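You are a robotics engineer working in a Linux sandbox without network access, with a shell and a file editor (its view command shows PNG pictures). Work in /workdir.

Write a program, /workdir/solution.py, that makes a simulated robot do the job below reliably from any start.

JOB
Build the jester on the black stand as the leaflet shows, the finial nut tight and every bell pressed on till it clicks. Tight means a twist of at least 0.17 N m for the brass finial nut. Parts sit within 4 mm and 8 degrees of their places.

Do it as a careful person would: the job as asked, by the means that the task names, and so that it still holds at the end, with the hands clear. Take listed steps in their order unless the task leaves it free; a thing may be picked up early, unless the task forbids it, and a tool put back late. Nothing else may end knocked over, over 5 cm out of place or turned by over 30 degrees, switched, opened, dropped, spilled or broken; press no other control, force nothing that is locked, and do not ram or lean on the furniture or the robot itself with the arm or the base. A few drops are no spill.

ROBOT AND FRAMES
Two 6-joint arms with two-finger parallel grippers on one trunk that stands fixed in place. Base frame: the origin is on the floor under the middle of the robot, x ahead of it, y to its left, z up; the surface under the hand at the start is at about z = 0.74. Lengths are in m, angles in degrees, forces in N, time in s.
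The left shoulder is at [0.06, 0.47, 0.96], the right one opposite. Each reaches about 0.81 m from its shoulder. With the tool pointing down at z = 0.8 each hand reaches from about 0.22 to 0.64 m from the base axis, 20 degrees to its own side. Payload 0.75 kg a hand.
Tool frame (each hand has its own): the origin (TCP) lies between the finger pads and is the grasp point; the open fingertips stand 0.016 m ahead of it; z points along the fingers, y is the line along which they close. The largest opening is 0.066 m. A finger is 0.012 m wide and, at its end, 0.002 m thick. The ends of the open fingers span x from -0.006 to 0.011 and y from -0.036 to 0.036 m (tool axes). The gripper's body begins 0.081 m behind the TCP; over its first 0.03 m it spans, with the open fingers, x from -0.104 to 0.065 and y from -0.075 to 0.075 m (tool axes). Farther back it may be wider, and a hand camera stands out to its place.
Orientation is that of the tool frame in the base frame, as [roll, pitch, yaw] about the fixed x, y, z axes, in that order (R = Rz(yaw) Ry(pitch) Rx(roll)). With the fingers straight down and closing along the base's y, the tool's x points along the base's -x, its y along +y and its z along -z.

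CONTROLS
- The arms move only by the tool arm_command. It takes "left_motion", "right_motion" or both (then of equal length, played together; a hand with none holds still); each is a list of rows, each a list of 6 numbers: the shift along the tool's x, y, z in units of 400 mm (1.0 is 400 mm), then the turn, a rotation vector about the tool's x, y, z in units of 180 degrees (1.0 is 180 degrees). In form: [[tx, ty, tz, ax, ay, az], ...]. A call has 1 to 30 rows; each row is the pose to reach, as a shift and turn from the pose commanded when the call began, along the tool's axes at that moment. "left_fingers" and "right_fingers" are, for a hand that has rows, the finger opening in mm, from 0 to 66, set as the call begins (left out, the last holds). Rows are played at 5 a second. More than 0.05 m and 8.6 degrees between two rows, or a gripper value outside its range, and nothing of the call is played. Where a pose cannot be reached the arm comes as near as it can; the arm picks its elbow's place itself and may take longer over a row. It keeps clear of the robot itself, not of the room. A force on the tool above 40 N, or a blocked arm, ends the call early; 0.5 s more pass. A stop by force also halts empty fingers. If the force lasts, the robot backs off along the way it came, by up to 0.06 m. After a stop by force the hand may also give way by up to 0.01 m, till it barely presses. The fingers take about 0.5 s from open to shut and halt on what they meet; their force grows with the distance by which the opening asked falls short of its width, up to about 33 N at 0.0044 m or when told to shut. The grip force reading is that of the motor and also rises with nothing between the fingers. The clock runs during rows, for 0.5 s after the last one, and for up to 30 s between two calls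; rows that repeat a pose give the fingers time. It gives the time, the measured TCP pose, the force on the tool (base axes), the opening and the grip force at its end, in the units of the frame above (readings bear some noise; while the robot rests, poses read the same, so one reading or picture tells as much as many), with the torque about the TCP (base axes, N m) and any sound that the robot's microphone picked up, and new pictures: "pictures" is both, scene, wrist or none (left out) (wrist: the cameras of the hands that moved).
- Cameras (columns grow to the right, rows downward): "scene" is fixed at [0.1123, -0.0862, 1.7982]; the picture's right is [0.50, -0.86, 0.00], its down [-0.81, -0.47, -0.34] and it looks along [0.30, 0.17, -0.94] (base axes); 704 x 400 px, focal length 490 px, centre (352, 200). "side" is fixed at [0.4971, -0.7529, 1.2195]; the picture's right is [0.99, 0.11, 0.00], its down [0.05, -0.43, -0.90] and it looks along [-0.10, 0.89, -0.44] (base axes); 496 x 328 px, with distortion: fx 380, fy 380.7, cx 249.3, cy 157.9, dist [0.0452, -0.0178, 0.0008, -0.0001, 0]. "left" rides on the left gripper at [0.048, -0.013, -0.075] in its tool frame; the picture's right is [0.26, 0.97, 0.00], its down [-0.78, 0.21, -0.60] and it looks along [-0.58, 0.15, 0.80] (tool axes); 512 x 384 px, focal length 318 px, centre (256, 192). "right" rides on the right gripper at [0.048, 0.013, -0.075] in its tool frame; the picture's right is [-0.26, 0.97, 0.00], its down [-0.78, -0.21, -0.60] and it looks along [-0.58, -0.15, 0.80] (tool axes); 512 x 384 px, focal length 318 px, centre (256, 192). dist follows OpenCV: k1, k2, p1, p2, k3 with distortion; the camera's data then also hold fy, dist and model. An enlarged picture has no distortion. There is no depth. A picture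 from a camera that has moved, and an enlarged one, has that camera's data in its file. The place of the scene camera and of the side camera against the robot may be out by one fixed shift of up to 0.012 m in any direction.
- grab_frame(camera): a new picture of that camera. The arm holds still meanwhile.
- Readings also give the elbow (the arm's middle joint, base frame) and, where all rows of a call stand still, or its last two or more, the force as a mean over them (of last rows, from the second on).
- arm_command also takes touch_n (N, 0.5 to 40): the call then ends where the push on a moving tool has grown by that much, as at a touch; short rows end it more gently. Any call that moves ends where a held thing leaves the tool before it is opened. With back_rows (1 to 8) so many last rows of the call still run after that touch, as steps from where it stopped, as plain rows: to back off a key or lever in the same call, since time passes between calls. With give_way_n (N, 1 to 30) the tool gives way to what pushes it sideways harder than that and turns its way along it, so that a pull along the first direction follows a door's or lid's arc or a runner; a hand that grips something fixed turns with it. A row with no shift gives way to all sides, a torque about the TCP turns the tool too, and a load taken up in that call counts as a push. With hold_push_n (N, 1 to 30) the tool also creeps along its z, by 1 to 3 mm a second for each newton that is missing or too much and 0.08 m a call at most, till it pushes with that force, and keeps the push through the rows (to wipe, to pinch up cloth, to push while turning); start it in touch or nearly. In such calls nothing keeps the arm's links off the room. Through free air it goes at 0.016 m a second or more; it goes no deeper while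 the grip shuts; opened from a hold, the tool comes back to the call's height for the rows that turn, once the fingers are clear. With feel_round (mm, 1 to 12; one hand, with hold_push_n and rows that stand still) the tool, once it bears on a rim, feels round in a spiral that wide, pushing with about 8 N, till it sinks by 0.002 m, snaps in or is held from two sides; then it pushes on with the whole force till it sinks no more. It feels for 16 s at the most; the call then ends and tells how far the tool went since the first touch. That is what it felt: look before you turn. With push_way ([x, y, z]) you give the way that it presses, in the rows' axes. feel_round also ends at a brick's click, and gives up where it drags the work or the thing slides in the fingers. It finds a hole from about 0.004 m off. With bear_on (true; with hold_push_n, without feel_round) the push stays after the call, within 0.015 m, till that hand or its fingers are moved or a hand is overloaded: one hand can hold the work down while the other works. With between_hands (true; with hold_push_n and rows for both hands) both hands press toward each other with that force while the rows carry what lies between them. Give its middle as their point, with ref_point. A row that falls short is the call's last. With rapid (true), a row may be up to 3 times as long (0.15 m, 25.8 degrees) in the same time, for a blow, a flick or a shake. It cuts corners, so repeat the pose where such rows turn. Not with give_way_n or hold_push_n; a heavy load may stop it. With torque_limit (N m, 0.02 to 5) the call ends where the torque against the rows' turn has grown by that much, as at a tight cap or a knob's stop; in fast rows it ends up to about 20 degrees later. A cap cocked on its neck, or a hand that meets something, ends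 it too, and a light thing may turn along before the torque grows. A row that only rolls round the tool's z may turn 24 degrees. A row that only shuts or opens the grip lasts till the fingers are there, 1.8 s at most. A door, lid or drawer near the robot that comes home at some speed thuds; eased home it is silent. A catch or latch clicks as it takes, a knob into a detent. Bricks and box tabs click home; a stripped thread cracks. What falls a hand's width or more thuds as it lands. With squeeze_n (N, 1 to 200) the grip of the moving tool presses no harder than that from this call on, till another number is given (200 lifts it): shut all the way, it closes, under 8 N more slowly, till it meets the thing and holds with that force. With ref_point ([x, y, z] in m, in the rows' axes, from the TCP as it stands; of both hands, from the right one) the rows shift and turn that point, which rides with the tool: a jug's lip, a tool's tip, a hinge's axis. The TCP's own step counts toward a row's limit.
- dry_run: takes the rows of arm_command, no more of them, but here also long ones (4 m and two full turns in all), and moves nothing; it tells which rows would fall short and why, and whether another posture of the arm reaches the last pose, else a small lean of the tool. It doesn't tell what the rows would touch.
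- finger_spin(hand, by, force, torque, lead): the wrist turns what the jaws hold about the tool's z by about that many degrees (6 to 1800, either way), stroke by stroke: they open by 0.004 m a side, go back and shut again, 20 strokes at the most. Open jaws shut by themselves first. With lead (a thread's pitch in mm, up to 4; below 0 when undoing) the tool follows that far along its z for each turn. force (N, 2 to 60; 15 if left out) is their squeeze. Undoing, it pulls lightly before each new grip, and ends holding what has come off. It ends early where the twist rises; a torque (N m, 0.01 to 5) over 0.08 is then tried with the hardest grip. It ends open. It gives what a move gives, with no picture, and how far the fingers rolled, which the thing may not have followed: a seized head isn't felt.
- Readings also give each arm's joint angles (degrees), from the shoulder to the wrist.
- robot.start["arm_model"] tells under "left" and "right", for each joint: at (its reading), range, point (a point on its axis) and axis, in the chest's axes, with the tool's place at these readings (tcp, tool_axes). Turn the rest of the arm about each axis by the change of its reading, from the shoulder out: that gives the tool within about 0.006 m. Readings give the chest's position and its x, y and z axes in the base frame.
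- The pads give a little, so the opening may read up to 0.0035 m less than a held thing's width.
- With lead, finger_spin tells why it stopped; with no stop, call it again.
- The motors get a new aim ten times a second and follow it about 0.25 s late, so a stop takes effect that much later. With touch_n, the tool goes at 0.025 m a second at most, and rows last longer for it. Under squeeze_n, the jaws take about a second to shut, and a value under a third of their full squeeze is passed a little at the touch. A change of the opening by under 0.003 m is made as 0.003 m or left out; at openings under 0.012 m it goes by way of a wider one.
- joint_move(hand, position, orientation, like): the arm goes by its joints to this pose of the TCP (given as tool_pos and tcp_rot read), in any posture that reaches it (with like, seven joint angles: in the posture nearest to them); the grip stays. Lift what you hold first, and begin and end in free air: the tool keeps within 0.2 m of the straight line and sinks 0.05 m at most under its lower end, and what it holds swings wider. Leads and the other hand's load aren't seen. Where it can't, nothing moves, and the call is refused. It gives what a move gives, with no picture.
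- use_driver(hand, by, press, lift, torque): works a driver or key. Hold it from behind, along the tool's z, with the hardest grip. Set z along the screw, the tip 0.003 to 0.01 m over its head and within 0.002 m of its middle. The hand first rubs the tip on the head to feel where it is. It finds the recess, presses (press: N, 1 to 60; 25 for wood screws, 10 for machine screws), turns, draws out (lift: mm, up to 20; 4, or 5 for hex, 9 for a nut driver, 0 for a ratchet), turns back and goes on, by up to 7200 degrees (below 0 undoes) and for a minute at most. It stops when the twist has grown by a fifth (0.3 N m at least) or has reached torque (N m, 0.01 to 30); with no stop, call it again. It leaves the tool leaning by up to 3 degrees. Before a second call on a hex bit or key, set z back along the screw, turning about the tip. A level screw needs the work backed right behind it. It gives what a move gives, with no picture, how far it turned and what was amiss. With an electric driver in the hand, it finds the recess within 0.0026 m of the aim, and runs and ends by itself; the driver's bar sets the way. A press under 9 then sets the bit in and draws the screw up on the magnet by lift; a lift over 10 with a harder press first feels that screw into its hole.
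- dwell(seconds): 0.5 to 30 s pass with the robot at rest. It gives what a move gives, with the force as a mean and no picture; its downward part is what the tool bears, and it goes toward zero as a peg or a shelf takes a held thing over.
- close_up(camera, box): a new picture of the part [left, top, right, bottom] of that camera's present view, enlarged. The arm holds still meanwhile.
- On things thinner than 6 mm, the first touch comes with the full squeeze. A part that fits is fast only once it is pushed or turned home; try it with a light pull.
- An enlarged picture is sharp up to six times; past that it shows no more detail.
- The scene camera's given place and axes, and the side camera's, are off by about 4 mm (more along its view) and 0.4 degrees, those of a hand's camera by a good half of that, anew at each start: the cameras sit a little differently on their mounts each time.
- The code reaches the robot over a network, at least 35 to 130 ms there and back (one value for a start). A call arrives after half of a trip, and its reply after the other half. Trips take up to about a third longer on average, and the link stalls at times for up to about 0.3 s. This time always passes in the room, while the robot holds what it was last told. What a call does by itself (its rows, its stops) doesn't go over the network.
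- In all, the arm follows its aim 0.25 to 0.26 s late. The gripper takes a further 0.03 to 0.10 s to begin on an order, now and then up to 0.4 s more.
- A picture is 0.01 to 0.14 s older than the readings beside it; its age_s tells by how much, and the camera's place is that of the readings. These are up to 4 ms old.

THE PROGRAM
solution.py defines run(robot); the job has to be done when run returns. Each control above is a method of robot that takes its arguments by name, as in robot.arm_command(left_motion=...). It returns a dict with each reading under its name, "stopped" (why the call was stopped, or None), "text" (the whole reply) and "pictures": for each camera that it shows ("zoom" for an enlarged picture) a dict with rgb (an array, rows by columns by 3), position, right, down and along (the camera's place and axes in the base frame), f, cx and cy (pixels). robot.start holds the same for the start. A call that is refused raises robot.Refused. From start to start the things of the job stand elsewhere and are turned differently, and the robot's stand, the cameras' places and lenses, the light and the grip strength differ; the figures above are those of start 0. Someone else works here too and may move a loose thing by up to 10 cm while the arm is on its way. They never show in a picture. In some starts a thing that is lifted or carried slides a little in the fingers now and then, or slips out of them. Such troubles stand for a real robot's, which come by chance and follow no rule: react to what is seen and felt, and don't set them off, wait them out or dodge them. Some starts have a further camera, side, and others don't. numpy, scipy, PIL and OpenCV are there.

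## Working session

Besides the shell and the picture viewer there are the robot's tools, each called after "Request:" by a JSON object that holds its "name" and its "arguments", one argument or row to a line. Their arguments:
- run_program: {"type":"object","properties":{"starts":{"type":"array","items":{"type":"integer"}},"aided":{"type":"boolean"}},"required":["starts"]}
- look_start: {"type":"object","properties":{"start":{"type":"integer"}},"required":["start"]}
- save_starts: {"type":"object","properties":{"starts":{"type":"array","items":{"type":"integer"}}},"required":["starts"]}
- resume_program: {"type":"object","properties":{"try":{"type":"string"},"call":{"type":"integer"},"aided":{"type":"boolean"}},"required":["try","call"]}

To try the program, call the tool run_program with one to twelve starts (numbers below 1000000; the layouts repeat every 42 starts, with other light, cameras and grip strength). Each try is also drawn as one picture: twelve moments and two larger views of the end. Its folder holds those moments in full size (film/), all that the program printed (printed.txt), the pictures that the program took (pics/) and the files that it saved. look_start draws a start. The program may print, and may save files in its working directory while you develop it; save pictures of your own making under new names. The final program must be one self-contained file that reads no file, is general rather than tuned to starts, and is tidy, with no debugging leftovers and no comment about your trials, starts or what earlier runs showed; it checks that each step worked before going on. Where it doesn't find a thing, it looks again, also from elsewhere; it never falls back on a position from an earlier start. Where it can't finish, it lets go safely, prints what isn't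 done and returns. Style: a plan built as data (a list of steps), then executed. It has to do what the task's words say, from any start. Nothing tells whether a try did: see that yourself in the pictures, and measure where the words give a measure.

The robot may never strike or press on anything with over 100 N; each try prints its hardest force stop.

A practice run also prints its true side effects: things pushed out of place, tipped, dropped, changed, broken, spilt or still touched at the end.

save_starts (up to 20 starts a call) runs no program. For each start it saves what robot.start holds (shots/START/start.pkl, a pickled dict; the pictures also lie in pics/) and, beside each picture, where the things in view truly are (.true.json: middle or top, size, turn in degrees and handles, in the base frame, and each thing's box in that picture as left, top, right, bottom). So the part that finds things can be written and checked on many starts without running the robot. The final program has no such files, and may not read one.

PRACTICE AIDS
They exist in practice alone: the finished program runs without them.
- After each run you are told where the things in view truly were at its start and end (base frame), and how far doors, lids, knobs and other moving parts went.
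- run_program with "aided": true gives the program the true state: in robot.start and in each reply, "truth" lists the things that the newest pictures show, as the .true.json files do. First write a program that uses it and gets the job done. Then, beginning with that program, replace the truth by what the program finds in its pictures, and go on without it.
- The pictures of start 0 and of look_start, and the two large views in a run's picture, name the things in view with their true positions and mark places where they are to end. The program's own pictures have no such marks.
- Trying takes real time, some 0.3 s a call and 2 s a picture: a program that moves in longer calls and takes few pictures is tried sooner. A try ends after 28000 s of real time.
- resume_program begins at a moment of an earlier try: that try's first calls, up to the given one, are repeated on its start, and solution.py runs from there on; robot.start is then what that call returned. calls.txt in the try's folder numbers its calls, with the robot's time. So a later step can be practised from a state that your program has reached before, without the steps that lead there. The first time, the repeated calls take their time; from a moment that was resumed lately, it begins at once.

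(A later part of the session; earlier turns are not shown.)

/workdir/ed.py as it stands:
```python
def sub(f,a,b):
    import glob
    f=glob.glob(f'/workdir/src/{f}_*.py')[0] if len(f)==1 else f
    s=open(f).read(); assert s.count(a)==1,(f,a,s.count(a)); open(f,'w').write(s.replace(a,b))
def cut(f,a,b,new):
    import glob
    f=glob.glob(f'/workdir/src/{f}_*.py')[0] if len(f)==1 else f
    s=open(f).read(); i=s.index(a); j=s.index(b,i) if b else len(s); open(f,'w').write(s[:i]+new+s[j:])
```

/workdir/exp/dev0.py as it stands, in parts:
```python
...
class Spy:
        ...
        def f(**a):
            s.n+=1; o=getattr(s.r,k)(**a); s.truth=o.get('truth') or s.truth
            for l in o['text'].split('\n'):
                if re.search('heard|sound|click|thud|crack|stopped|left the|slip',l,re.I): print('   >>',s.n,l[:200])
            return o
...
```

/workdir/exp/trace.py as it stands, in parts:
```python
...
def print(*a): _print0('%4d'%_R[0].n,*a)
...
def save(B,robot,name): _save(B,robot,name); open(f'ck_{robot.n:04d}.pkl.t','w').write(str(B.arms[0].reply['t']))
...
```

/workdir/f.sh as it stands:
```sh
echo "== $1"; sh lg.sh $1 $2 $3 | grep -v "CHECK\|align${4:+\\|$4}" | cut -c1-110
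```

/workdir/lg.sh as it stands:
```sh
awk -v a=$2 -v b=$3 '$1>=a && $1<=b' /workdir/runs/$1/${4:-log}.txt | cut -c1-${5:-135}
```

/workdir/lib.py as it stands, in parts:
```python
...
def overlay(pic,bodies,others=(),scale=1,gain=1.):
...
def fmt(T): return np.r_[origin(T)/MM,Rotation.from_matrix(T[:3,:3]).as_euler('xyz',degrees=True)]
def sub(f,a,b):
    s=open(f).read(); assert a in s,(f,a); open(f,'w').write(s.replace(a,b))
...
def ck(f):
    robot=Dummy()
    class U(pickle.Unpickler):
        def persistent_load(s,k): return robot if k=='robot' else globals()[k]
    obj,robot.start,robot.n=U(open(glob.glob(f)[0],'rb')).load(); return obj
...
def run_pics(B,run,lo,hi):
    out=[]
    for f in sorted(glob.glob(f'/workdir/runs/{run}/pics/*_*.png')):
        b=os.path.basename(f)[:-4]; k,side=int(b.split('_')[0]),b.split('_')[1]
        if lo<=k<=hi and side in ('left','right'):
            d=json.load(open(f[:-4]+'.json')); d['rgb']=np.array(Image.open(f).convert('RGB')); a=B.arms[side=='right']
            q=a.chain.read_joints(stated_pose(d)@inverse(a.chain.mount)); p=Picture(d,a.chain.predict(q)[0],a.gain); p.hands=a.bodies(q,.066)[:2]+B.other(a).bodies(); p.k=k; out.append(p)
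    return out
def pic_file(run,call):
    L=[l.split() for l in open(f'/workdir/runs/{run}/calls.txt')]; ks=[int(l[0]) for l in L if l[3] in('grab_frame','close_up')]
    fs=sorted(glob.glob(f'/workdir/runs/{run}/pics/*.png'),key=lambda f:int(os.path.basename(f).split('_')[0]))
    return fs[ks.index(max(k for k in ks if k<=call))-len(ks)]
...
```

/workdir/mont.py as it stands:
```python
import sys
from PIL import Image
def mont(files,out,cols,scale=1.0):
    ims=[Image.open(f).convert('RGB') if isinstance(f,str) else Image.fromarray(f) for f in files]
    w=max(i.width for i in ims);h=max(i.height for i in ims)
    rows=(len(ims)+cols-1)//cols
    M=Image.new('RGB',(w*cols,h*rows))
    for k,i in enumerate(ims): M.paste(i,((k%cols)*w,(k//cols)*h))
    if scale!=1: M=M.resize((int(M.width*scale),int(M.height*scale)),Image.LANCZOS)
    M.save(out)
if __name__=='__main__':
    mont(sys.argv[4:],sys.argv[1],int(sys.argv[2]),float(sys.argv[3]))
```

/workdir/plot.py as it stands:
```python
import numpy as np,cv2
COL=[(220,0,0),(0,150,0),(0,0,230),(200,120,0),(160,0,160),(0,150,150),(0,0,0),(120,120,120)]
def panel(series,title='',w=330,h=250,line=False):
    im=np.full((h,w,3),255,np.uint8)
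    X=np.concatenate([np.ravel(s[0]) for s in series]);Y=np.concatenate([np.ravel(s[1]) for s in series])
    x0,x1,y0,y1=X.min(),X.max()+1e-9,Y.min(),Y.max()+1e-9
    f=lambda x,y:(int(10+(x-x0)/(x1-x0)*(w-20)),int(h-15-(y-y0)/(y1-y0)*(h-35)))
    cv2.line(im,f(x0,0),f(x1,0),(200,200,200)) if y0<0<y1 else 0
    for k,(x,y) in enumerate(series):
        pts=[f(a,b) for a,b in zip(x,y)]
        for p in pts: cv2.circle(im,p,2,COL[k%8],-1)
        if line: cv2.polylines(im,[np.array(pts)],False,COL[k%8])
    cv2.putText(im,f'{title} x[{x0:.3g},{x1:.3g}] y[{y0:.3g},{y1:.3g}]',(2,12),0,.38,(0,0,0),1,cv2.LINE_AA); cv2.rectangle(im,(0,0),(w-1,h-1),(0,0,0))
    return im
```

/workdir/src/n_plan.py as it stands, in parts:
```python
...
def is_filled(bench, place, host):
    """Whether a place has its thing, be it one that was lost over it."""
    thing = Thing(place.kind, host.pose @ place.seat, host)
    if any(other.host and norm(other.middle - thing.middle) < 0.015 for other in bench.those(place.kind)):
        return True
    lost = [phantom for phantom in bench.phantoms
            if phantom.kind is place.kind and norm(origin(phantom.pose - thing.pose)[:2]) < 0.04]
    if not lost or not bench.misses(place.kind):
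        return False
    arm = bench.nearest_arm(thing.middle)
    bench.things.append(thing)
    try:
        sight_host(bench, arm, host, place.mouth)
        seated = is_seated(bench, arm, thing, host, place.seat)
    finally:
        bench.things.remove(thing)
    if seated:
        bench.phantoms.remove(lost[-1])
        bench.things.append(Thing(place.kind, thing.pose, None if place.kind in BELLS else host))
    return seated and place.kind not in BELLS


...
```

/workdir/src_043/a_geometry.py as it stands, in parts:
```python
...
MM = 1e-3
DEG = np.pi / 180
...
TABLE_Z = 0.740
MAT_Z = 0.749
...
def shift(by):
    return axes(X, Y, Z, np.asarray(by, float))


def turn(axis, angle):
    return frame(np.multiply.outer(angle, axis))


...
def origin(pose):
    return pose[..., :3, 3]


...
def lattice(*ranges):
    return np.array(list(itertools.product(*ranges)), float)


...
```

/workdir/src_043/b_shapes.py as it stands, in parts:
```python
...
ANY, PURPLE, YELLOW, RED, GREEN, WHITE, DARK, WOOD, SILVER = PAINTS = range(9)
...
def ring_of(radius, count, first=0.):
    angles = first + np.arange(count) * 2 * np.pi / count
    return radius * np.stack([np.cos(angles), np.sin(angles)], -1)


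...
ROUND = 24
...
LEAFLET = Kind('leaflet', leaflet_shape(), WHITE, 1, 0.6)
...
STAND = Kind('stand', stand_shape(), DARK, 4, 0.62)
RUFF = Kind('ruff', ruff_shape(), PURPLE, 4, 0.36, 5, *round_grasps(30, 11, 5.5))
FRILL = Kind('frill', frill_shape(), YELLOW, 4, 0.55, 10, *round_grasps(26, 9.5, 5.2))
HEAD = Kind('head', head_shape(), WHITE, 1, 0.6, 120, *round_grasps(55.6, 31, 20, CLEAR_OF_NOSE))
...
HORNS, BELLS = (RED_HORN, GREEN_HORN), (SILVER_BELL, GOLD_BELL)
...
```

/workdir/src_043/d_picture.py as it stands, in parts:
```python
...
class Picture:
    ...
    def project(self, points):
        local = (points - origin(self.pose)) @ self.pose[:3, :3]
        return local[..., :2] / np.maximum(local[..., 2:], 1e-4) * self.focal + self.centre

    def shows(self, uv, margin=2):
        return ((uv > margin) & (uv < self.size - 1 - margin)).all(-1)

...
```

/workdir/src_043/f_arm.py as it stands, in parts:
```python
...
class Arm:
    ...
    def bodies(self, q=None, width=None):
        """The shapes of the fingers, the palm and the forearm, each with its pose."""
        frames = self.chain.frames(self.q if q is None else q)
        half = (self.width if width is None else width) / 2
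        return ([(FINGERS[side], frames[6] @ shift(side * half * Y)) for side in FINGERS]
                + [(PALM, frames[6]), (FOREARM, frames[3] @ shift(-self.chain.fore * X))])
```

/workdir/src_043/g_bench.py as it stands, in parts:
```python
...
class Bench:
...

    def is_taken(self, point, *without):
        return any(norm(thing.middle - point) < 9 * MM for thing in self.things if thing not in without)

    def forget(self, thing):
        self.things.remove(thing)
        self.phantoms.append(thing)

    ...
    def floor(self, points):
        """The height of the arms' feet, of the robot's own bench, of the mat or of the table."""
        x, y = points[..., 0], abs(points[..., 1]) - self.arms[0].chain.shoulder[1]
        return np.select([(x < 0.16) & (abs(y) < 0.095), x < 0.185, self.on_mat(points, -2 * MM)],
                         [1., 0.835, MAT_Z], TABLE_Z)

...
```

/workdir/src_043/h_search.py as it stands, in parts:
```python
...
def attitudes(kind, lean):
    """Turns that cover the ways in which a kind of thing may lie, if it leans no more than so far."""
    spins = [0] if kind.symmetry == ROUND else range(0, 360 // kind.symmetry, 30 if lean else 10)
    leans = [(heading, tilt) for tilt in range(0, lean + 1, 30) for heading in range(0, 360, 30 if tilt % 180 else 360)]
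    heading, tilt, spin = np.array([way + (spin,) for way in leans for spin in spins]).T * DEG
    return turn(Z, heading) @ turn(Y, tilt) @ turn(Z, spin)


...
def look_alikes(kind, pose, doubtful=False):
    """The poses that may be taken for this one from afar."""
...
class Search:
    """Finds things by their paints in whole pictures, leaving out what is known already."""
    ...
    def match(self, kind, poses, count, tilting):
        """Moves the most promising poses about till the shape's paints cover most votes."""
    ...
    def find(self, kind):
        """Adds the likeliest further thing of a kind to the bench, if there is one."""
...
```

```bash
cd /workdir && cat src/h_search.py src/j_survey.py
```

```text
# ---------------------------------------------------------------- finding things

SEARCHED = np.array([[-0.185, -0.66], [0.36, 0.6]])


def attitudes(kind, lean):
    """Turns that cover the ways in which a kind of thing may lie, if it leans no more than so far."""
    spins = [0] if kind.symmetry == ROUND else range(0, 360 // kind.symmetry, 30 if lean else 10)
    leans = [(heading, tilt) for tilt in range(0, lean + 1, 30) for heading in range(0, 360, 30 if tilt % 180 else 360)]
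    heading, tilt, spin = np.array([way + (spin,) for way in leans for spin in spins]).T * DEG
    return turn(Z, heading) @ turn(Y, tilt) @ turn(Z, spin)


def distinct(poses, count, degrees):
    """The first so many poses that differ in their turn."""
    chosen = []
    while len(poses) and len(chosen) < count:
        chosen.append(poses[0])
        poses = poses[norm(gap(poses[0], poses)[:, 3:], axis=1) > degrees * DEG]
    return np.array(chosen)


def play_of(kind, metres, degrees, tilting=True):
    """The sizes of the likely shifts and turns of a resting thing, in its own axes."""
    tilt = min(degrees, kind.lean / 2) * tilting
    return [metres, metres, metres * tilt / degrees], [tilt, tilt, degrees * (kind.symmetry != ROUND)]


def look_alikes(kind, pose, doubtful=False):
    """The poses that may be taken for this one from afar."""
    middle, turns = kind.shape.middle, attitudes(kind, kind.lean)
    if kind.symmetry == ROUND or kind is HEAD and doubtful:
        return shift(carry(pose, middle)) @ turns[::len(turns) // 120 + 1] @ shift(-middle)
    if kind in HORNS:
        roll, flip = lattice(range(0, 360, 45), [0, 180]).T * DEG
        heart = HORN_PIN * MM / 2
        return pose @ shift(heart) @ turn(unit(heart), roll) @ turn(Y, flip) @ shift(-heart)
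    return pose @ turn(Z, np.arange(0, 360 / kind.symmetry, 15) * DEG)


def best_fit(kind, poses, metres, degrees, pictures, others):
    fits = [fit(kind.shape, pose, free(*play_of(kind, metres, degrees), pose, swing(pose, kind.shape.middle)),
                pictures, others) for pose in poses]
    return max(fits, key=lambda f: f.share ** 2 * f.length * (1.15 if f.pose[2, 2] > 0.98 else 1))


class Search:
    """Finds things by their paints in whole pictures, leaving out what is known already."""

    def __init__(self, bench, pictures, known):
        self.bench, self.pictures = bench, pictures
        self.votes = [self.paint_votes(picture) for picture in pictures]
        for thing in known:
            self.explain(thing)

    def paint_votes(self, picture):
        """For each paint and pixel, whether a thing of that paint is there (100), is not (-100) or is hidden (0)."""
        places = picture.on_level(picture.pixels(1), MAT_Z).reshape(picture.rgb.shape)
        plan = carry(inverse(self.bench.mat), places)[..., :2]
        seen = ~picture.covered(picture.hands) & (plan[..., 0] > SEARCHED[0, 0])
        colours = picture.blurred(1.4)
        logs = np.log(colours + 12)
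        surroundings = cv2.medianBlur(np.minimum(colours * 0.7, 255).astype(np.uint8), 45) / 0.7
        foreign = np.ones(seen.shape)
        for ground in (self.bench.on_mat(places, -10 * MM), ~self.bench.on_mat(places, 3 * MM)):
            near = ground & seen & (abs(plan) < MAT_HALF + 0.06).all(-1)
            if near.any():
                change = logs[ground] - np.median(logs[near], 0)
                foreign[ground] *= np.maximum(ramp(np.ptp(change, axis=1), 0.1, 0.2),
                                              ramp(abs(change[:, 1] + 0.1), 0.35, 0.5))
        foreign = np.maximum(foreign, ramp(norm(logs - np.log(surroundings + 12), axis=-1), 0.12, 0.3))
        likeness = likenesses(colours) * foreign
        light, patch = logs[..., 1], np.ones((9, 9))
        glints = cv2.morphologyEx(light, cv2.MORPH_CLOSE, patch) - cv2.morphologyEx(light, cv2.MORPH_OPEN, patch)
        likeness[SILVER] = (ramp(cv2.dilate(glints, patch), 0.2, 0.4) * ramp(np.ptp(logs, axis=-1), 0.4, 0.25)
                            * ramp(cv2.dilate(colours[..., 1], patch), 110, 150))
        return ((200 * likeness - 100) * seen).astype(np.int8)

    def explain(self, thing):
        """Takes away the votes where a thing is, but for those of a horn that may lie on it."""
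        for picture, votes in zip(self.pictures, self.votes):
            covered = picture.covered([thing.body])
            for paint in PAINTS:
                horn = paint in (RED, GREEN) and paint != thing.kind.paint
                votes[paint, covered] = np.maximum(votes[paint, covered], -40) if horn else 0

    def poll(self, paint, points):
        """Each picture's votes for a paint at a stack of points."""
        for picture, votes in zip(self.pictures, self.votes):
            uv = picture.project(points)
            columns, rows = np.moveaxis(np.clip(uv + 0.5, 0, picture.size - 1).astype(int), -1, 0)
            yield picture, votes[paint, rows, columns] * picture.shows(uv, 0) / 100

    def places(self, kind, height):
        """Places where the pictures agree on a patch of the kind's paint, the clearest first."""
        cell = 4 * MM
        xs, ys = (np.arange(low, high, cell) for low, high in SEARCHED.T)
        found = []
        for level in (0.003, 0.02, 0.045) if kind in HORNS else (height,):
            points = carry(self.bench.mat, np.stack(np.broadcast_arrays(xs[:, None], ys, level), -1))
            votes = np.array([votes for _, votes in self.poll(kind.paint, points)])
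            width = np.clip(0.25 * kind.shape.radius, 4 * MM, 20 * MM) / cell
            ayes, cast = (cv2.GaussianBlur(v.sum(0), (0, 0), width) for v in (np.maximum(votes, 0), abs(votes)))
            shares = ayes / (cast + 0.7)
            shares -= 0.8 * cv2.GaussianBlur(shares, (0, 0), 4 * width)
            peaks = (shares > 0.12) & (shares >= cv2.dilate(shares, np.ones((5, 5))))
            found += zip(shares[peaks], points[peaks])
        return [point for _, point in sorted(found, key=lambda place: -place[0])]

    def match(self, kind, poses, count, tilting):
        """Moves the most promising poses about till the shape's paints cover most votes."""
        shape, random = kind.shape, np.random.default_rng(0)
        paints = shape.paints[shape.skin_faces]
        picked = random.choice(np.nonzero((paints == kind.paint) | (kind.lean > 90))[0], 200)
        points, normals = shape.skin[picked], shape.normals[shape.skin_faces[picked]]
        paints = np.where(np.isin(paints[picked], (kind.paint, DARK)), paints[picked], ANY)

        def marks(poses):
            places, facing, total = carry(poses, points), swing(poses, normals), 0
            for picture, votes in self.poll(paints, places):
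                sights = origin(picture.pose) - places
                total = total + (votes * np.maximum(dot(facing, sights), 0) / dot(sights, sights) ** 1.5).sum(-1)
            return total

        poses = distinct(poses[np.argsort(-marks(poses))], 3 * count, 40 if kind.lean > 90 else 5)
        metres, degrees = play_of(kind, 0.08 * shape.radius, 10, tilting)
        for scale in (1, 0.8, 0.6, 0.4, 0.25):
            steps = np.r_[[np.zeros(6)], random.normal(size=(30, 6))] * scale
            moves = frame(steps[:, 3:] * degrees * DEG, steps[:, :3] * metres + shape.middle) @ shift(-shape.middle)
            trials = poses[:, None] @ moves
            results = marks(trials)
            poses = trials[range(len(poses)), results.argmax(1)]
        return distinct(poses[np.argsort(-results.max(1))], count, 25)

    def candidate(self, kind, place, heart):
        """The best fit of a kind of thing whose paint has its heart near a place."""
        upright = shift(np.r_[place[:2], self.bench.floor(place) + heart[2]]) @ attitudes(kind, 0) @ shift(-heart)
        if kind is LEAFLET:
            x, y, yaw = lattice(np.arange(0.17, 0.33, 0.02), np.arange(-0.3, 0.31, 0.03), range(-24, 25, 8)).T
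            upright = self.bench.mat @ shift(np.c_[x, y, 0 * x + TABLE_Z - MAT_Z]) @ turn(Z, yaw * DEG)
        if kind.symmetry == ROUND:
            was_lost = any(phantom.kind is kind for phantom in self.bench.phantoms)
            poses = look_alikes(kind, upright[0]) if was_lost else upright
        elif kind in HORNS:
            poses = self.match(kind, shift(place) @ attitudes(kind, kind.lean) @ shift(-heart), 5, True)
        else:
            poses = self.match(kind, upright, 2, False)
        if kind is HEAD:
            poses = np.r_[poses, self.match(kind, shift(place) @ attitudes(kind, kind.lean) @ shift(-heart), 2, True)]
        pictures = [picture for picture, vote in self.poll(kind.paint, place) if vote or kind.shape.radius > 0.03]
        return best_fit(kind, poses, 3.5 * MM, 5, pictures, self.bench.bodies())

    def find(self, kind):
        """Adds the likeliest further thing of a kind to the bench, if there is one."""
        heart = kind.shape.skin[kind.shape.paints[kind.shape.skin_faces] == kind.paint].mean(0)
        tried, fits = [], []
        for place in self.places(kind, heart[2]):
            if len(tried) < 5 and all(norm(place - other) > 15 * MM for other in tried):
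                tried.append(place)
                fits.append(self.candidate(kind, place, heart))
                fits[-1].share *= not self.bench.is_taken(carry(fits[-1].pose, kind.shape.middle))
                fits[-1].share *= 0.85 ** (len(fits) - 1)
                for phantom in self.bench.phantoms:
                    if phantom.kind is kind and norm(origin(phantom.pose - fits[-1].pose)) < 12 * MM:
                        fits[-1].share *= 0.7
                if fits[-1].share > 0.55 * kind.clarity:
                    break
        best = max(fits, key=lambda f: f.share, default=None)
        if best and best.share > 0.25 * kind.clarity:
            self.bench.things.append(Thing(kind, best.pose))
            self.explain(self.bench.things[-1])


# ---------------------------------------------------------------- looking over the bench

OUTLOOKS = {'left': [(0, 0.2, 0), (-0.04, 0.33, 80), (0.04, 0.3, 155), (-0.05, 0.08, -80), (0.03, 0.25, -155),
                     (0.02, -0.05, 40)],
            'right': [(-0.04, -0.1, 0), (0.12, -0.2, 80), (0.05, -0.3, 155), (-0.05, -0.33, -80),
                      (-0.03, -0.17, -155), (0.12, -0.38, -40)]}


def locate_mat(bench):
    for arm in bench.arms:
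        arm.take_aim()
        bench.park(arm)
    shots = [reply['pictures']['scene'] for reply in (bench.robot.start, bench.robot.grab_frame(camera='scene'))]
    between_arms = lattice(np.arange(0.36, 0.58, 0.01), np.arange(-0.2, 0.3, 0.01), [MAT_Z])
    gain = Picture(shots[1], stated_pose(shots[1])).balance(between_arms)
    bench.mat, share = find_mat([Picture(shot, stated_pose(shot), gain) for shot in shots])
    if share < 0.3:
        raise Setback('the mat is not in sight')


def calibrate(bench, arm):
    """Calibrates an arm on the mat's grid and its camera on its fingers; returns the pictures taken."""
    chain, pictures, postures = arm.chain, [], []
    for x, y, roll in OUTLOOKS[arm.side]:
        bench.overlook(arm, carry(bench.mat, [x, y, 0]), roll * DEG)
        if not pictures:
            places = lattice(np.arange(-0.14, 0.14, 0.005), np.arange(-0.38, 0.38, 0.005), [0])
            arm.gain = arm.gain * bench.shoot(arm).balance(carry(bench.mat, places))
        pictures.append(bench.sight_grid(arm))
        postures.append(arm.q)
    if len(arm.sightings) < 4:
        raise Setback('the %s camera does not make out the grid' % arm.side)
    from_tool = [Picture(picture.data, chain.mount, arm.gain, slack=0.) for picture in pictures]
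    fingers = fit(OPEN, np.eye(4), free(2 * MM, 0.25, about=origin(chain.mount)), from_tool)
    chain.fix_camera(inverse(fingers.pose) @ chain.mount)
    chain.calibrate(arm.sightings)
    for picture, q in zip(pictures, postures):
        picture.pose, picture.hands[:2] = chain.predict(q)[0], arm.bodies(q)[:2]
    bench.park(arm)
    return pictures


def survey(bench):
    locate_mat(bench)
    take_stock(bench, [picture for arm in bench.arms for picture in calibrate(bench, arm)])


def take_stock(bench, pictures):
    """Looks in the pictures for all the things that are not known."""
    search = Search(bench, pictures, bench.things)
    for number, kind in enumerate(STOCK):
        if len(bench.those(kind)) == STOCK[:number].count(kind):
            search.find(kind)


def look_for(bench, kind):
    """Looks round the place where a kind of thing was last missed, then ever wider, till a loose one is known."""
    missed = [thing.middle for thing in bench.phantoms if thing.kind is kind]
    rounds = [missed[-1] + np.c_[ring_of(0.06, 4), [0] * 4]] if missed and bench.setbacks < 2 else []
    rounds += [carry(bench.mat, lattice(xs, ys, [0])) for xs, ys in
               (([-0.07, 0.12], np.linspace(-0.4, 0.4, 6)), ([-0.1, 0.05, 0.2], np.linspace(-0.52, 0.48, 7)))]
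    for points in rounds:
        pictures = []
        for number, point in enumerate(sorted(points, key=lambda point: point[1])):
            arm = bench.nearest_arm(point)
            bench.make_way_for(arm)
            bench.overlook(arm, np.r_[point[:2], MAT_Z], wrapped(2.2 * number, 5.2))
            pictures.append(bench.sight_grid(arm))
        take_stock(bench, pictures)
        if any(not thing.host for thing in bench.those(kind)):
            return
    raise Setback('no %s is in sight' % kind.name)


def follow_rack(bench, rack, pictures):
    seen = bench.refit(rack, free([4 * MM, 4 * MM, 0], [0, 0, 2.5]), pictures)
    if seen.share > 0.4 * RACK.clarity and seen.length > 0.06:
        rack.pose = seen.pose


def inspect(bench, thing):
    """Finds out from close by just how a loose thing lies; forgets it if it is not there."""
    kind, arm, supposed = thing.kind, bench.nearest_arm(thing.middle), thing.pose
    for _ in range(3):
        whole, pictures = bench.views(arm, thing)
        for rack in bench.those(RACK):
            if (abs(carry(inverse(rack.pose), thing.middle)) < [0.11, 0.17, 0.1]).all():
                follow_rack(bench, rack, whole)
        before, others = thing.middle, bench.bodies(thing)
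        seen = best_fit(kind, [thing.pose], 4 * MM, 8, pictures, others)
        for _ in range(2):
            poses = look_alikes(kind, seen.pose, seen.share < 0.5 * kind.clarity)
            seen = best_fit(kind, poses, 2.5 * MM, 12, pictures, others)
            if kind not in HORNS and seen.share > 0.75 * kind.clarity:
                break
        if seen.share < 0.25 * kind.clarity or kind in BELLS and bench.is_taken(carry(seen.pose, kind.shape.middle), thing):
            break
        thing.pose = seen.pose
        if seen.share > 0.62 * kind.clarity and norm(thing.middle - before) < 6 * MM:
            return
    thing.pose = supposed
    bench.forget(thing)
    raise Setback('the %s is not where it was' % kind.name)
```

```bash
cd /workdir && sh f.sh 043_start85 515 700 | cut -c1-200 | head -70; ls runs/043_start85 | grep -v "^x" | head -30; ls runs/043_start85/film
```

```text
== 043_start85
 522    inspect frill 0.58 [443.6 395.3 753.6] moved 2.0 tilt 10 #80
 530    follow_host stand 0.47 [-0.6 0.5 0.0 0.0 0.0 -0.0] #81
 530    sight_host stand 0.50 [-0.4 0.0 0.5 0.0 0.0 0.5] #82
 530    sight_host stand 0.51 [-0.4 0.1 0.5 0.0 0.0 0.6] #83
 530   take left frill cost 0.8 w 26/36 lean 28 tilt 1 [-0.4 1.4 11.4]
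 535    reach_for frill 0.58 [0.1 0.1 -0.0 -0.0 0.0 -0.1] #84
 541    shut w 24.5 [-0.2 -0.0 -0.2]
 544    grip1 0.61 [-0.5 -0.1 0.5 -0.3 -0.0 -0.2] w 24.5 #85
 545    >> 545 stopped in row 22 (left hand): the held thing left the tool; the commanded pose is now the meas
 545 Setback: the left arm was stopped: stopped in row 22 (left hand): the held thing left the tool; the comma
 545   free_hands
 549 FIT frill t 1021 real 1082
 549   look_for
 687 Setback: no frill is in sight
 687   free_hands
 691 FIT frill t 1324 real 1317
 691   look_for
arms.txt
calls.txt
ck_0061.pkl
ck_0061.pkl.t
ck_0168.pkl
ck_0168.pkl.t
ck_0268.pkl
ck_0268.pkl.t
ck_0334.pkl
ck_0334.pkl.t
ck_0345s.pkl
ck_0441.pkl
ck_0441.pkl.t
ck_0512.pkl
ck_0512.pkl.t
ck_0545s.pkl
ck_0687s.pkl
ck_0810s.pkl
ck_0933s.pkl
ck_1056s.pkl
ck_1179s.pkl
ck_1302s.pkl
ck_1425s.pkl
ck_1548s.pkl
ck_1671s.pkl
ck_1794s.pkl
film
film.png
log.txt
pics
00_0s.png
01_74s.png
02_197s.png
03_383s.png
04_741s.png
05_1021s.png
06_1262s.png
07_1734s.png
08_2380s.png
09_2931s.png
10_3427s.png
11_3952s.png
```

```bash
cd /workdir && sed -n 30,70p lib.py; ls runs/043_start85/pics | sed -n 150,175p; sed -n 548,575p runs/043_start85/calls.txt | cut -c1-100
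```

```text
        a=B.arms[side=='right']; a.q=q; B.other(a).q=q2
        p=Picture(d,a.pose@a.chain.lens,a.gain); p.hands=a.bodies()[:2]+B.other(a).bodies(); pics.append(p)
    return B,pics
STARTS=[0,1,2,4,7,9,10,12,14,16,17]
def view_data(n):
    B,out=ck(sorted(glob.glob(f'/workdir/runs/018_start{n}/ck_*'))[-1]); res=[]
    for i,g,ps in out:
        for p in ps: p.rgb=(p.data['rgb']*g).astype(np.float32)
        res.append((B.things[i],ps[:2],ps[2:]))
    return B,res
VS=[1,2,7,9,12,16,19]
import json
def run_pics(B,run,lo,hi):
    out=[]
    for f in sorted(glob.glob(f'/workdir/runs/{run}/pics/*_*.png')):
        b=os.path.basename(f)[:-4]; k,side=int(b.split('_')[0]),b.split('_')[1]
        if lo<=k<=hi and side in ('left','right'):
            d=json.load(open(f[:-4]+'.json')); d['rgb']=np.array(Image.open(f).convert('RGB')); a=B.arms[side=='right']
            q=a.chain.read_joints(stated_pose(d)@inverse(a.chain.mount)); p=Picture(d,a.chain.predict(q)[0],a.gain); p.hands=a.bodies(q,.066)[:2]+B.other(a).bodies(); p.k=k; out.append(p)
    return out
def pic_file(run,call):
    L=[l.split() for l in open(f'/workdir/runs/{run}/calls.txt')]; ks=[int(l[0]) for l in L if l[3] in('grab_frame','close_up')]
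    fs=sorted(glob.glob(f'/workdir/runs/{run}/pics/*.png'),key=lambda f:int(os.path.basename(f).split('_')[0]))
    return fs[ks.index(max(k for k in ks if k<=call))-len(ks)]
def pic_at(B,a,run,call):
    f=pic_file(run,call); d=json.load(open(f[:-4]+'.json')); d['rgb']=np.array(Image.open(f).convert('RGB'))
    a.q=a.chain.read_joints(stated_pose(d)@inverse(a.chain.mount)); p=Picture(d,a.pose@a.chain.lens,a.gain); p.hands=a.bodies()[:2]; return p
1171_left.png
1176_right.json
1176_right.png
1179_right.json
1179_right.png
1183_right.json
1183_right.png
1186_right.json
1186_right.png
1190_right.json
1190_right.png
1193_right.json
1193_right.png
1198_right.json
1198_right.png
1201_right.json
1201_right.png
1204_right.json
1204_right.png
1208_right.json
1208_right.png
1211_right.json
1211_right.png
1215_right.json
1215_right.png
1221_left.json
548 1020.3 s arm_command
549 1021.1 s joint_move
550 1027.3 s arm_command
551 1028.0 s joint_move
552 1033.0 s arm_command
553 1034.4 s arm_command
554 1035.2 s joint_move
555 1035.3 s grab_frame
556 1040.6 s arm_command
557 1041.3 s joint_move
558 1048.0 s arm_command
559 1049.3 s arm_command
560 1050.7 s arm_command
561 1051.5 s joint_move
562 1051.5 s grab_frame
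563 1058.2 s arm_command
564 1059.0 s arm_command
565 1059.7 s joint_move
566 1059.8 s grab_frame
567 1065.0 s arm_command
568 1065.8 s joint_move
569 1065.8 s grab_frame
570 1072.6 s arm_command
571 1073.4 s joint_move
572 1076.8 s arm_command
573 1077.5 s joint_move
574 1077.6 s grab_frame
575 1082.9 s arm_command
```

```bash
cd /workdir && cat mont.py; python3 -c "
from lib import *
ims=[np.array(Image.open(pic_file('043_start85',k)).convert('RGB')) for k in (555,562,566,569)]
Image.fromarray(np.vstack([np.hstack(ims[:2]),np.hstack(ims[2:])])).save('v/a.png')"
```

```text
import sys
from PIL import Image
def mont(files,out,cols,scale=1.0):
    ims=[Image.open(f).convert('RGB') if isinstance(f,str) else Image.fromarray(f) for f in files]
    w=max(i.width for i in ims);h=max(i.height for i in ims)
    rows=(len(ims)+cols-1)//cols
    M=Image.new('RGB',(w*cols,h*rows))
    for k,i in enumerate(ims): M.paste(i,((k%cols)*w,(k//cols)*h))
    if scale!=1: M=M.resize((int(M.width*scale),int(M.height*scale)),Image.LANCZOS)
    M.save(out)
if __name__=='__main__':
    mont(sys.argv[4:],sys.argv[1],int(sys.argv[2]),float(sys.argv[3]))
```

View /workdir/v/a.png

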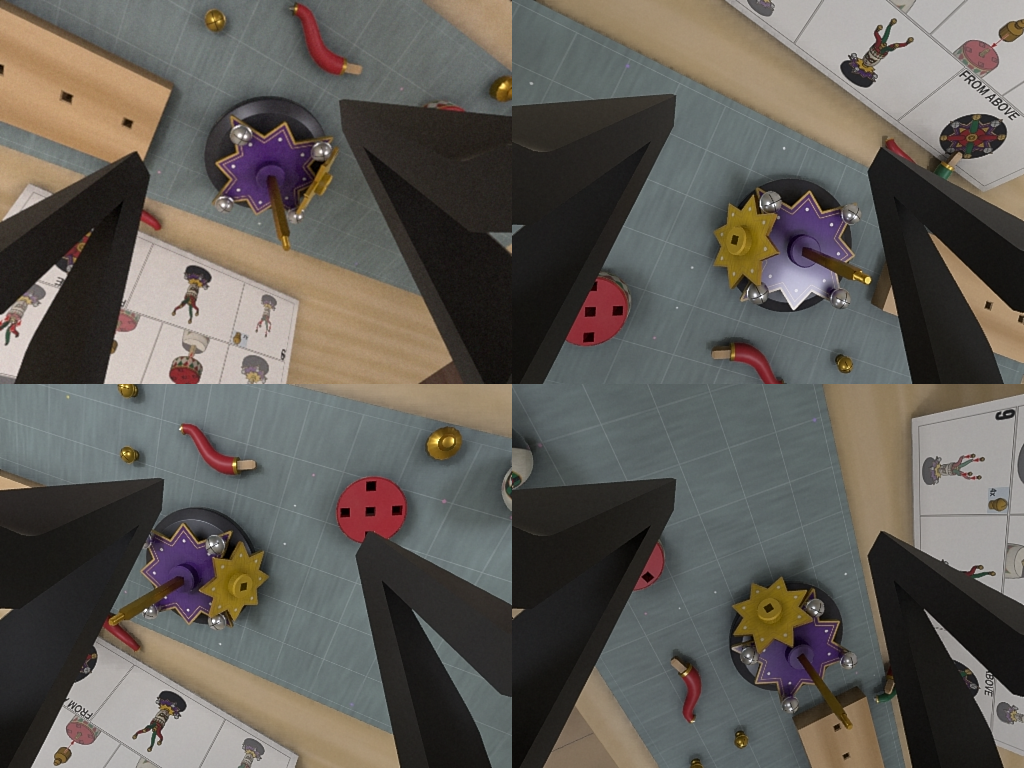

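```bash
cd /workdir && cat > q24.py <<'E'
import glob,re,sys
n=0
for d in sorted(sum((glob.glob(p) for p in sys.argv[1:]),[])):
    try: L=open(d+'/log.txt').read().split('\n')
    except: continue
    n+=1; kind=''
    for i,l in enumerate(L):
        if ' FIT ' in l: kind=' '.join(l.split()[2:4])
        if 'Setback' in l and 'left the' in l:
            nxt=[]
            for m in L[i+1:]:
                if 'Setback' in m: nxt.append(m.split('Setback: ')[1][:28])
                if 'Done:' in m or 'Not done' in m or 'END' in m or 'saved' in m.lower() and 'setback' not in m: nxt.append(m[:30]); break
            prev=[m for m in L[:i] if '>>' not in m][-1]
            print(d[5:],l.split()[0],kind,'| after',prev[5:].split()[0],'|',len(nxt),nxt[:2],nxt[-1:] )
print(n)
E
python3 q24.py 'runs/03[3-9]*' 'runs/04*' | cut -c1-200
```

```text
033_start8 1514 green horn | after shut | 4 ['the green horn is not where ', 'neither hand can get hold of'] ['1555 END real 3781 cpu 161']
036_start2 1562 red horn | after shut | 3 ['the red horn is not where it', 'neither hand can get hold of'] ['1599 END real 3218 cpu 194']
036_start8 91 ruff t | after shut | 2 ['the ruff is not where it was', ' 178 Done: put the ruff on the'] [' 178 Done: put the ruff on the']
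037_start12 1364 green horn | after grip1 | 6 ['the green horn is not where ', 'the green horn does not go o'] ['1951 END real 3762 cpu 232']
037_start14 1334 red horn | after set_down | 2 ['the red horn is not where it', '1485 Done: stand the horns in '] ['1485 Done: stand the horns in ']
037_start43 1121 red horn | after shut | 7 ['the red horn is not where it', 'the fingers do not get round'] ['1645 END real 3288 cpu 226']
037_start43 1518 red horn | after shut | 4 ['the red horn is not where it', 'the fingers missed the red h'] ['1645 END real 3288 cpu 226']
037_start7 963 red horn | after draw_out | 6 ['the red horn is not where it', 'the right arm was stopped: s'] ['1136 END real 2134 cpu 141']
037_start7 1049 red horn | after draw_out | 4 ['the red horn is not where it', 'the right arm was stopped: s'] ['1136 END real 2134 cpu 141']
037_start7 1133 red horn | after draw_out | 2 ['the red horn is not where it', '1136 END real 2134 cpu 141'] ['1136 END real 2134 cpu 141']
038_start43 1664 gold bell | after free_hands | 11 ['the gold bell cannot be seat', 'the gold bell cannot be seat'] ['2242 END real 4192 cpu 325']
038_start7 1419 red horn | after set_down | 1 ['1536 Done: stand the horns in '] ['1536 Done: stand the horns in ']
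039_start17 698 nut t | after shut | 12 ['the nut is not in its place', 'the nut is not where it was'] ['1778 Not done: set the nut on ']
039_start2 651 frill t | after bearings | 1 [' 665 Done: put the frill on th'] [' 665 Done: put the frill on th']
039_start2 1365 red horn | after shut | 10 ['neither hand can get hold of', 'neither hand can get hold of'] ['1509 END real 2968 cpu 211']
039_start53 762 head t | after grip1 | 1 [' 845 Done: put the head on the'] [' 845 Done: put the head on the']
040_start56 1760 red horn | after press | 4 ['the red horn is not where it', 'the red horn is not where it'] ['1966 Done: stand the horns in ']
040_start57 1608 green horn | after hand_over | 1 ['1700 Done: stand the horns in '] ['1700 Done: stand the horns in ']
041_start59 217 silver bell | after X | 4 ['the left arm was stopped: st', 'the silver bell is not where'] [' 338 END real 481 cpu 58']
041_start59 248 silver bell | after take | 3 ['the silver bell is not where', 'neither hand can get hold of'] [' 338 END real 481 cpu 58']
042_start101 2007 gold bell | after free_hands | 10 ['the red horn has moved', 'the red horn is not where it'] ['2512 END real 4360 cpu 452']
042_start102 318 silver bell | after X | 12 ['the silver bell has moved', 'the silver bell has moved'] [' 694 Not done: press the silve']
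042_start85 289 silver bell | after X | 12 ['the left arm was stopped: st', 'the left arm was stopped: st'] [' 870 Not done: press the silve']
042_start85 402 silver bell | after free_hands | 10 ['the ruff has moved', 'the left arm was stopped: st'] [' 870 Not done: press the silve']
042_start85 539 silver bell | after set_down | 6 ['the ruff is not where it was', 'the ruff is not where it was'] [' 870 Not done: press the silve']
042_start87 367 silver bell | after X | 12 ['the left arm was stopped: st', 'the silver bell cannot be se'] [' 869 Not done: press the silve']
042_start87 368 silver bell | after free_hands | 11 ['the silver bell cannot be se', 'the left arm was stopped: st'] [' 869 Not done: press the silve']
042_start87 505 silver bell | after set_down | 9 ['the ruff is not where it was', 'the silver bell is not where'] [' 869 Not done: press the silve']
042_start88 1637 gold bell | after X | 13 ['the right arm was stopped: s', 'the green horn has moved'] ['2566 END real 4651 cpu 508']
042_start88 1782 gold bell | after X | 12 ['the green horn has moved', 'the right arm was stopped: s'] ['2566 END real 4651 cpu 508']
042_start88 1849 gold bell | after set_down | 10 ['the green horn is not where ', 'the green horn is not where '] ['2566 END real 4651 cpu 508']
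042_start91 437 silver bell | after free_hands | 1 [' 594 Done: press the silver be'] [' 594 Done: press the silver be']
042_start92 342 silver bell | after X | 12 ['the right arm was stopped: s', 'the ruff is not where it was'] [' 777 Not done: press the silve']
042_start92 690 silver bell | after set_down | 2 ['the ruff is not where it was', ' 777 Not done: press the silve'] [' 777 Not done: press the silve']
042_start94 511 silver bell | after X | 12 ['thumb failed', 'the ruff has moved'] ['1047 Not done: press the silve']
042_start94 807 silver bell | after set_down | 9 ['the ruff is not where it was', 'the ruff is not where it was'] ['1047 Not done: press the silve']
042_start96 402 silver bell | after X | 11 ['the right arm was stopped: s', 'the right arm was stopped: s'] ['1008 END real 1767 cpu 155']
042_start96 583 silver bell | after X | 10 ['the right arm was stopped: s', 'the ruff is not where it was'] ['1008 END real 1767 cpu 155']
042_start96 776 silver bell | after grip1 | 9 ['the ruff is not where it was', 'the ruff is not where it was'] ['1008 END real 1767 cpu 155']
042_start98 1964 gold bell | after X | 7 ['the green horn has moved', 'the green horn is not where '] ['2333 END real 4077 cpu 419']
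043_start102 826 crown t | after grip1 | 1 [' 906 Done: put the crown on th'] [' 906 Done: put the crown on th']
043_start85 545 frill t | after grip1 | 12 ['no frill is in sight', 'no frill is in sight'] ['1924 Not done: put the frill o']
043_start92 93 ruff t | after grip1 | 1 [' 184 Done: put the ruff on the'] [' 184 Done: put the ruff on the']
99
```

```bash
cd /workdir && cat > /tmp/e.py <<'E'
import sys; sys.path.insert(0,'/workdir')
from ed import *
sub('g','''    def is_taken(self''','''    def lost(self, kind):
        return [thing for thing in self.phantoms if thing.kind is kind]

    def is_taken(self''')
sub('h','''        for level in (0.003, 0.02, 0.045) if kind in HORNS else (height,):
''','''        levels = [0.003, 0.02, 0.045] if kind in HORNS else [height]
        for level in levels + [levels[0] + perch for perch in PERCHES if self.bench.lost(kind)]:
''')
sub('h','''            found += zip(shares[peaks], points[peaks])''','''            found += zip(shares[peaks] * (1 if level in levels else 0.85), points[peaks])''')
sub('h','''SEARCHED = np.array([[-0.185, -0.66], [0.36, 0.6]])
''','''SEARCHED = np.array([[-0.185, -0.66], [0.36, 0.6]])
PERCHES = (0.018, 0.036, 0.055, 0.145)
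''')
cut('h','''        upright = shift(np.r_[place[:2]''','''        pictures = [picture for picture, vote''','''        middle = place + (self.bench.floor(place) - MAT_Z) * Z
        upright = shift(middle) @ attitudes(kind, 0) @ shift(-heart)
        tilted = shift(place) @ attitudes(kind, max(kind.lean, 60)) @ shift(-heart)
        if kind is LEAFLET:
            x, y, yaw = lattice(np.arange(0.17, 0.33, 0.02), np.arange(-0.3, 0.31, 0.03), range(-24, 25, 8)).T
            upright = self.bench.mat @ shift(np.c_[x, y, 0 * x + TABLE_Z - MAT_Z]) @ turn(Z, yaw * DEG)
        if kind.symmetry == ROUND:
            poses = look_alikes(kind, upright[0]) if self.bench.lost(kind) else upright
        elif kind in HORNS:
            poses = self.match(kind, tilted, 5, True)
        elif kind is HEAD or kind.lean and self.bench.lost(kind):
            poses = np.r_[self.match(kind, upright, 2, False), self.match(kind, tilted, 2, True)]
        else:
            poses = self.match(kind, upright, 2, False)
''')
sub('h','''                for phantom in self.bench.phantoms:
                    if phantom.kind is kind and norm(origin(phantom.pose - fits[-1].pose)) < 12 * MM:
                        fits[-1].share *= 0.7
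''','''                for phantom in self.bench.lost(kind):
                    if norm(origin(phantom.pose - fits[-1].pose)) < 12 * MM:
                        fits[-1].share *= 0.7
''')
sub('j','''    missed = [thing.middle for thing in bench.phantoms if thing.kind is kind]
    rounds = [missed[-1] + np.c_[ring_of(0.06, 4), [0] * 4]] if missed and bench.setbacks < 2 else []
''','''    rounds = [thing.middle + np.c_[ring_of(0.06, 4), [0] * 4] for thing in bench.lost(kind)[-1:] if bench.setbacks < 2]
''')
sub('n','''    lost = [phantom for phantom in bench.phantoms
            if phantom.kind is place.kind and norm(origin(phantom.pose - thing.pose)[:2]) < 0.04]
''','''    lost = [phantom for phantom in bench.lost(place.kind) if norm(origin(phantom.pose - thing.pose)[:2]) < 0.04]
''')
E
python3 /tmp/e.py; cat > q25.py <<'E'
from lib import *
import lib
G=lib.__dict__
def trial(run,ckn,lo,hi,kind):
    B=ck(f'runs/{run}/ck_{ckn:04d}s.pkl'); B.setbacks=1
    for a in B.arms:
        if a.held: B.forget(a.held); a.held=None
        a.q=np.array([np.copysign(35, a.chain.shoulder[1]), -20, 105, 0, 85, 0]) * DEG
    P=run_pics(B,run,lo,hi); t0=time.time(); S=Search(B,P,B.things); n=len(B.things)
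    c=S.candidate
    def cand(k,p,h): f=c(k,p,h); print('  cand',(p/MM).round(),'%.2f'%f.share,fmt(f.pose)); return f
    S.candidate=cand; S.find(kind); print(run,len(P),'pics',[ (t.middle/MM).round() for t in B.things[n:]],'%.0fs'%(time.time()-t0))
    return B,P,B.things[n:]
if __name__=='__main__':
    B,P,T=trial(sys.argv[1],*map(int,sys.argv[2:5]),G[sys.argv[5]])
    if T: mont([overlay(p,[T[0].body],B.bodies(T[0])) for p in P if p.shows(p.project(T[0].middle),0)][:4],'v/a.png',2)
E
ls runs/043_start85/pics | grep png | sort -n | awk -F_ '$1>540 && $1<700' | tr '\n' ' '; python3 q25.py 043_start85 545 550 570 FRILL
```

```text
543_zoom.png 544_zoom.png 545_zoom.png 548_zoom.png 558_zoom.png 568_left.png 570_zoom.png 573_left.png 574_zoom.png 577_left.png 578_zoom.png 581_left.png 582_zoom.png 586_left.png 587_zoom.png 596_zoom.png 608_right.png 615_left.png 619_left.png 622_left.png 628_right.png 631_right.png 635_right.png 638_right.png 642_right.png 645_right.png 650_left.png 653_left.png 657_left.png 660_left.png 663_left.png 667_left.png 672_right.png 675_right.png 679_right.png 682_right.png 687_right.png 690_right.png 694_right.png 697_right.png   cand [444. 396. 754.] 0.52 [443.63 394.27 747.05  -1.72   9.61  80.79]
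043_start85 1 pics [array([444., 395., 753.])] 0s
```

```bash
cd /workdir && cat >> lib.py <<'E'
def pics_of_calls(B,run,lo,hi):
    ks=[int(l.split()[0]) for l in open(f'/workdir/runs/{run}/calls.txt') if l.split()[3]=='grab_frame']
    n=[int(os.path.basename(pic_file(run,k)).split('_')[0]) for k in ks if lo<=k<=hi]
    return run_pics(B,run,min(n),max(n))
E
sed -i 's/run_pics(B/pics_of_calls(B/' q25.py; python3 q25.py 043_start85 545 550 570 FRILL;  python3 q25.py 043_start85 545 571 618 FRILL
```

```text
043_start85 4 pics [] 1s
043_start85 13 pics [] 2s
```

```bash
cd /workdir && python3 -c "
from q25 import *
B=ck('runs/043_start85/ck_0545s.pkl'); print([a.held for a in B.arms]!=[None,None],[(t.kind.name,(t.middle/MM).round()) for t in B.things+B.phantoms if t.kind in (FRILL,STAND,RUFF)])
B,P,T=trial('043_start85',545,550,570,FRILL)
S=Search(B,P,B.things)
mont([np.repeat((v[YELLOW].astype(int)+127).astype(np.uint8)[...,None],3,2) for v in S.votes],'v/a.png',2,.7)
"; sed -n 1,110p src/d_picture.py
```

```text
True [('stand', array([501., -35., 827.])), ('ruff', array([501., -35., 795.])), ('frill', array([515.,  20., 945.]))]
043_start85 4 pics [] 1s


# ---------------------------------------------------------------- pictures and the mat's grid

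GRID_PITCH = 0.05
GRID_LINES = (np.array([-150.5, -100, -50, 0, 50, 100, 150.5]) * MM,
              np.r_[-390.8, np.arange(-350, 351, 50), 390.2] * MM)
MAT_COLOUR = np.array([110., 126., 126.])


def stated_pose(data):
    pose = axes(data['right'], data['down'], data['along'], data['position'])
    return frame(rotvec_of(pose), origin(pose))


def sample(image, uv):
    """Bilinear samples of an image at a stack of pixel places; nothing outside."""
    flat = np.clip(uv.reshape(-1, 2), -9, 9999).astype(np.float32)
    rows = np.resize(flat, (len(flat) // 1024 + 1, 1024, 2))
    values = cv2.remap(image, rows, None, cv2.INTER_LINEAR)
    return values.reshape((-1,) + image.shape[2:])[:len(flat)].reshape(uv.shape[:-1] + image.shape[2:])


def ramp(value, low, high):
    return np.clip((value - low) / (high - low), 0, 1)


def likenesses(colours):
    """For each paint, how well these colours go with it (0 to 1)."""
    if not colours.size:
        return np.zeros((len(PAINTS),) + colours.shape[:-1])
    hue, depth, light = np.moveaxis(cv2.cvtColor(colours, cv2.COLOR_RGB2HSV), -1, 0)

    def tint(middle, half, least):
        return ramp(abs(wrapped(hue - middle, 360)), 1.5 * half, half) * ramp(depth, least - 0.12, least)

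    pale = ramp(depth, 0.36, 0.26)
    return np.array([np.ones_like(hue), tint(272, 22, 0.3), tint(47, 14, 0.58), tint(353, 14, 0.42),
                     tint(148, 22, 0.42), pale * ramp(light, 95, 135), ramp(light, 110, 70),
                     tint(36, 13, 0.25) * ramp(depth, 0.75, 0.62), ramp(depth, 0.6, 0.45) * ramp(light, 15, 45)])


class Picture:
    """A picture with its camera's pose, which may be out by slack sideways and by doubt along its sight."""

    def __init__(self, data, pose, gain=1., slack=0.4 * MM):
        self.data, self.pose, self.slack, self.doubt = data, pose, slack, 0.
        self.rgb = (data['rgb'] * gain).astype(np.float32)
        self.focal = data['f']
        self.centre = np.array([data['cx'], data['cy']]) - 0.5
        self.size = np.array(self.rgb.shape[1::-1])
        self.hands = []
        self.blurs = {}

    def blurred(self, stride):
        level = round(2 * np.log2(stride))
        if level not in self.blurs:
            self.blurs[level] = cv2.GaussianBlur(self.rgb, (0, 0), 0.6 * 2 ** (level / 2))
        return self.blurs[level]

    def project(self, points):
        local = (points - origin(self.pose)) @ self.pose[:3, :3]
        return local[..., :2] / np.maximum(local[..., 2:], 1e-4) * self.focal + self.centre

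    def shows(self, uv, margin=2):
        return ((uv > margin) & (uv < self.size - 1 - margin)).all(-1)

    def local_rays(self, uv):
        return np.concatenate([(uv - self.centre) / self.focal, np.ones(uv.shape[:-1] + (1,))], -1)

    def on_level(self, uv, height):
        return on_level(self.pose, self.local_rays(uv), height)

    def pixels(self, stride):
        rows, columns = np.mgrid[0:self.size[1]:stride, 0:self.size[0]:stride]
        return np.stack([columns.ravel(), rows.ravel()], -1)

    def covered(self, bodies):
        """The pixels that show any of the (shape, pose) bodies, with a small margin."""
        mask = np.zeros(self.rgb.shape[:2], np.uint8)
        for shape, pose in bodies:
            corners = carry(pose, shape.quads[:, 0])
            corners = corners[carry(inverse(self.pose), corners)[:, 2] > 5 * MM]
            if len(corners):
                cv2.fillConvexPoly(mask, cv2.convexHull(np.round(self.project(corners)).astype(np.int32)), 1)
        return cv2.dilate(mask, np.ones((7, 7))) > 0

    def balance(self, places):
        """The gain that gives the mat its colour, if most of these places that are not hidden show it."""
        colours = sample(self.rgb, self.project(places))
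        return MAT_COLOUR / np.median(colours[colours[:, 1] > 0.6 * np.percentile(colours[colours[:, 1] > 0, 1], 75)], 0)

    def ground(self):
        """+1 where the picture has the mat's colour, -1 where it has the table's."""
        red, green, blue = np.moveaxis(cv2.GaussianBlur(self.rgb, (0, 0), 1.5) + 1, -1, 0)
        mat = (red < 1.08 * blue) & (blue < 1.45 * red) & (green ** 2 > 0.95 * red * blue) & (abs(green - 125) < 55)
        wood = (red > 1.25 * blue) & (red < 2.1 * blue) & (green > 95)
        return mat.astype(np.float32) - wood

    def grid_points(self, reach):
        """Middles of the thin light lines on the mat, and the direction across each."""
        width = max(1.3, 0.0005 * self.focal / reach)
        light = cv2.GaussianBlur(np.log(self.rgb.sum(2) + 10), (0, 0), width)
        dy, dx = np.gradient(light)
        (dxy, dxx), dyy = np.gradient(dx), np.gradient(dy, axis=0)
        angle = 0.5 * np.arctan2(-2 * dxy, dyy - dxx)
        split = np.hypot((dxx - dyy) / 2, dxy)
        curve = (dxx + dyy) / 2 - split - 1e-9
        offset = -(dx * np.cos(angle) + dy * np.sin(angle)) / curve
        on_mat = cv2.erode((self.ground() > 0).astype(np.uint8), np.ones((int(7 * width),) * 2), borderValue=0) > 0
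```

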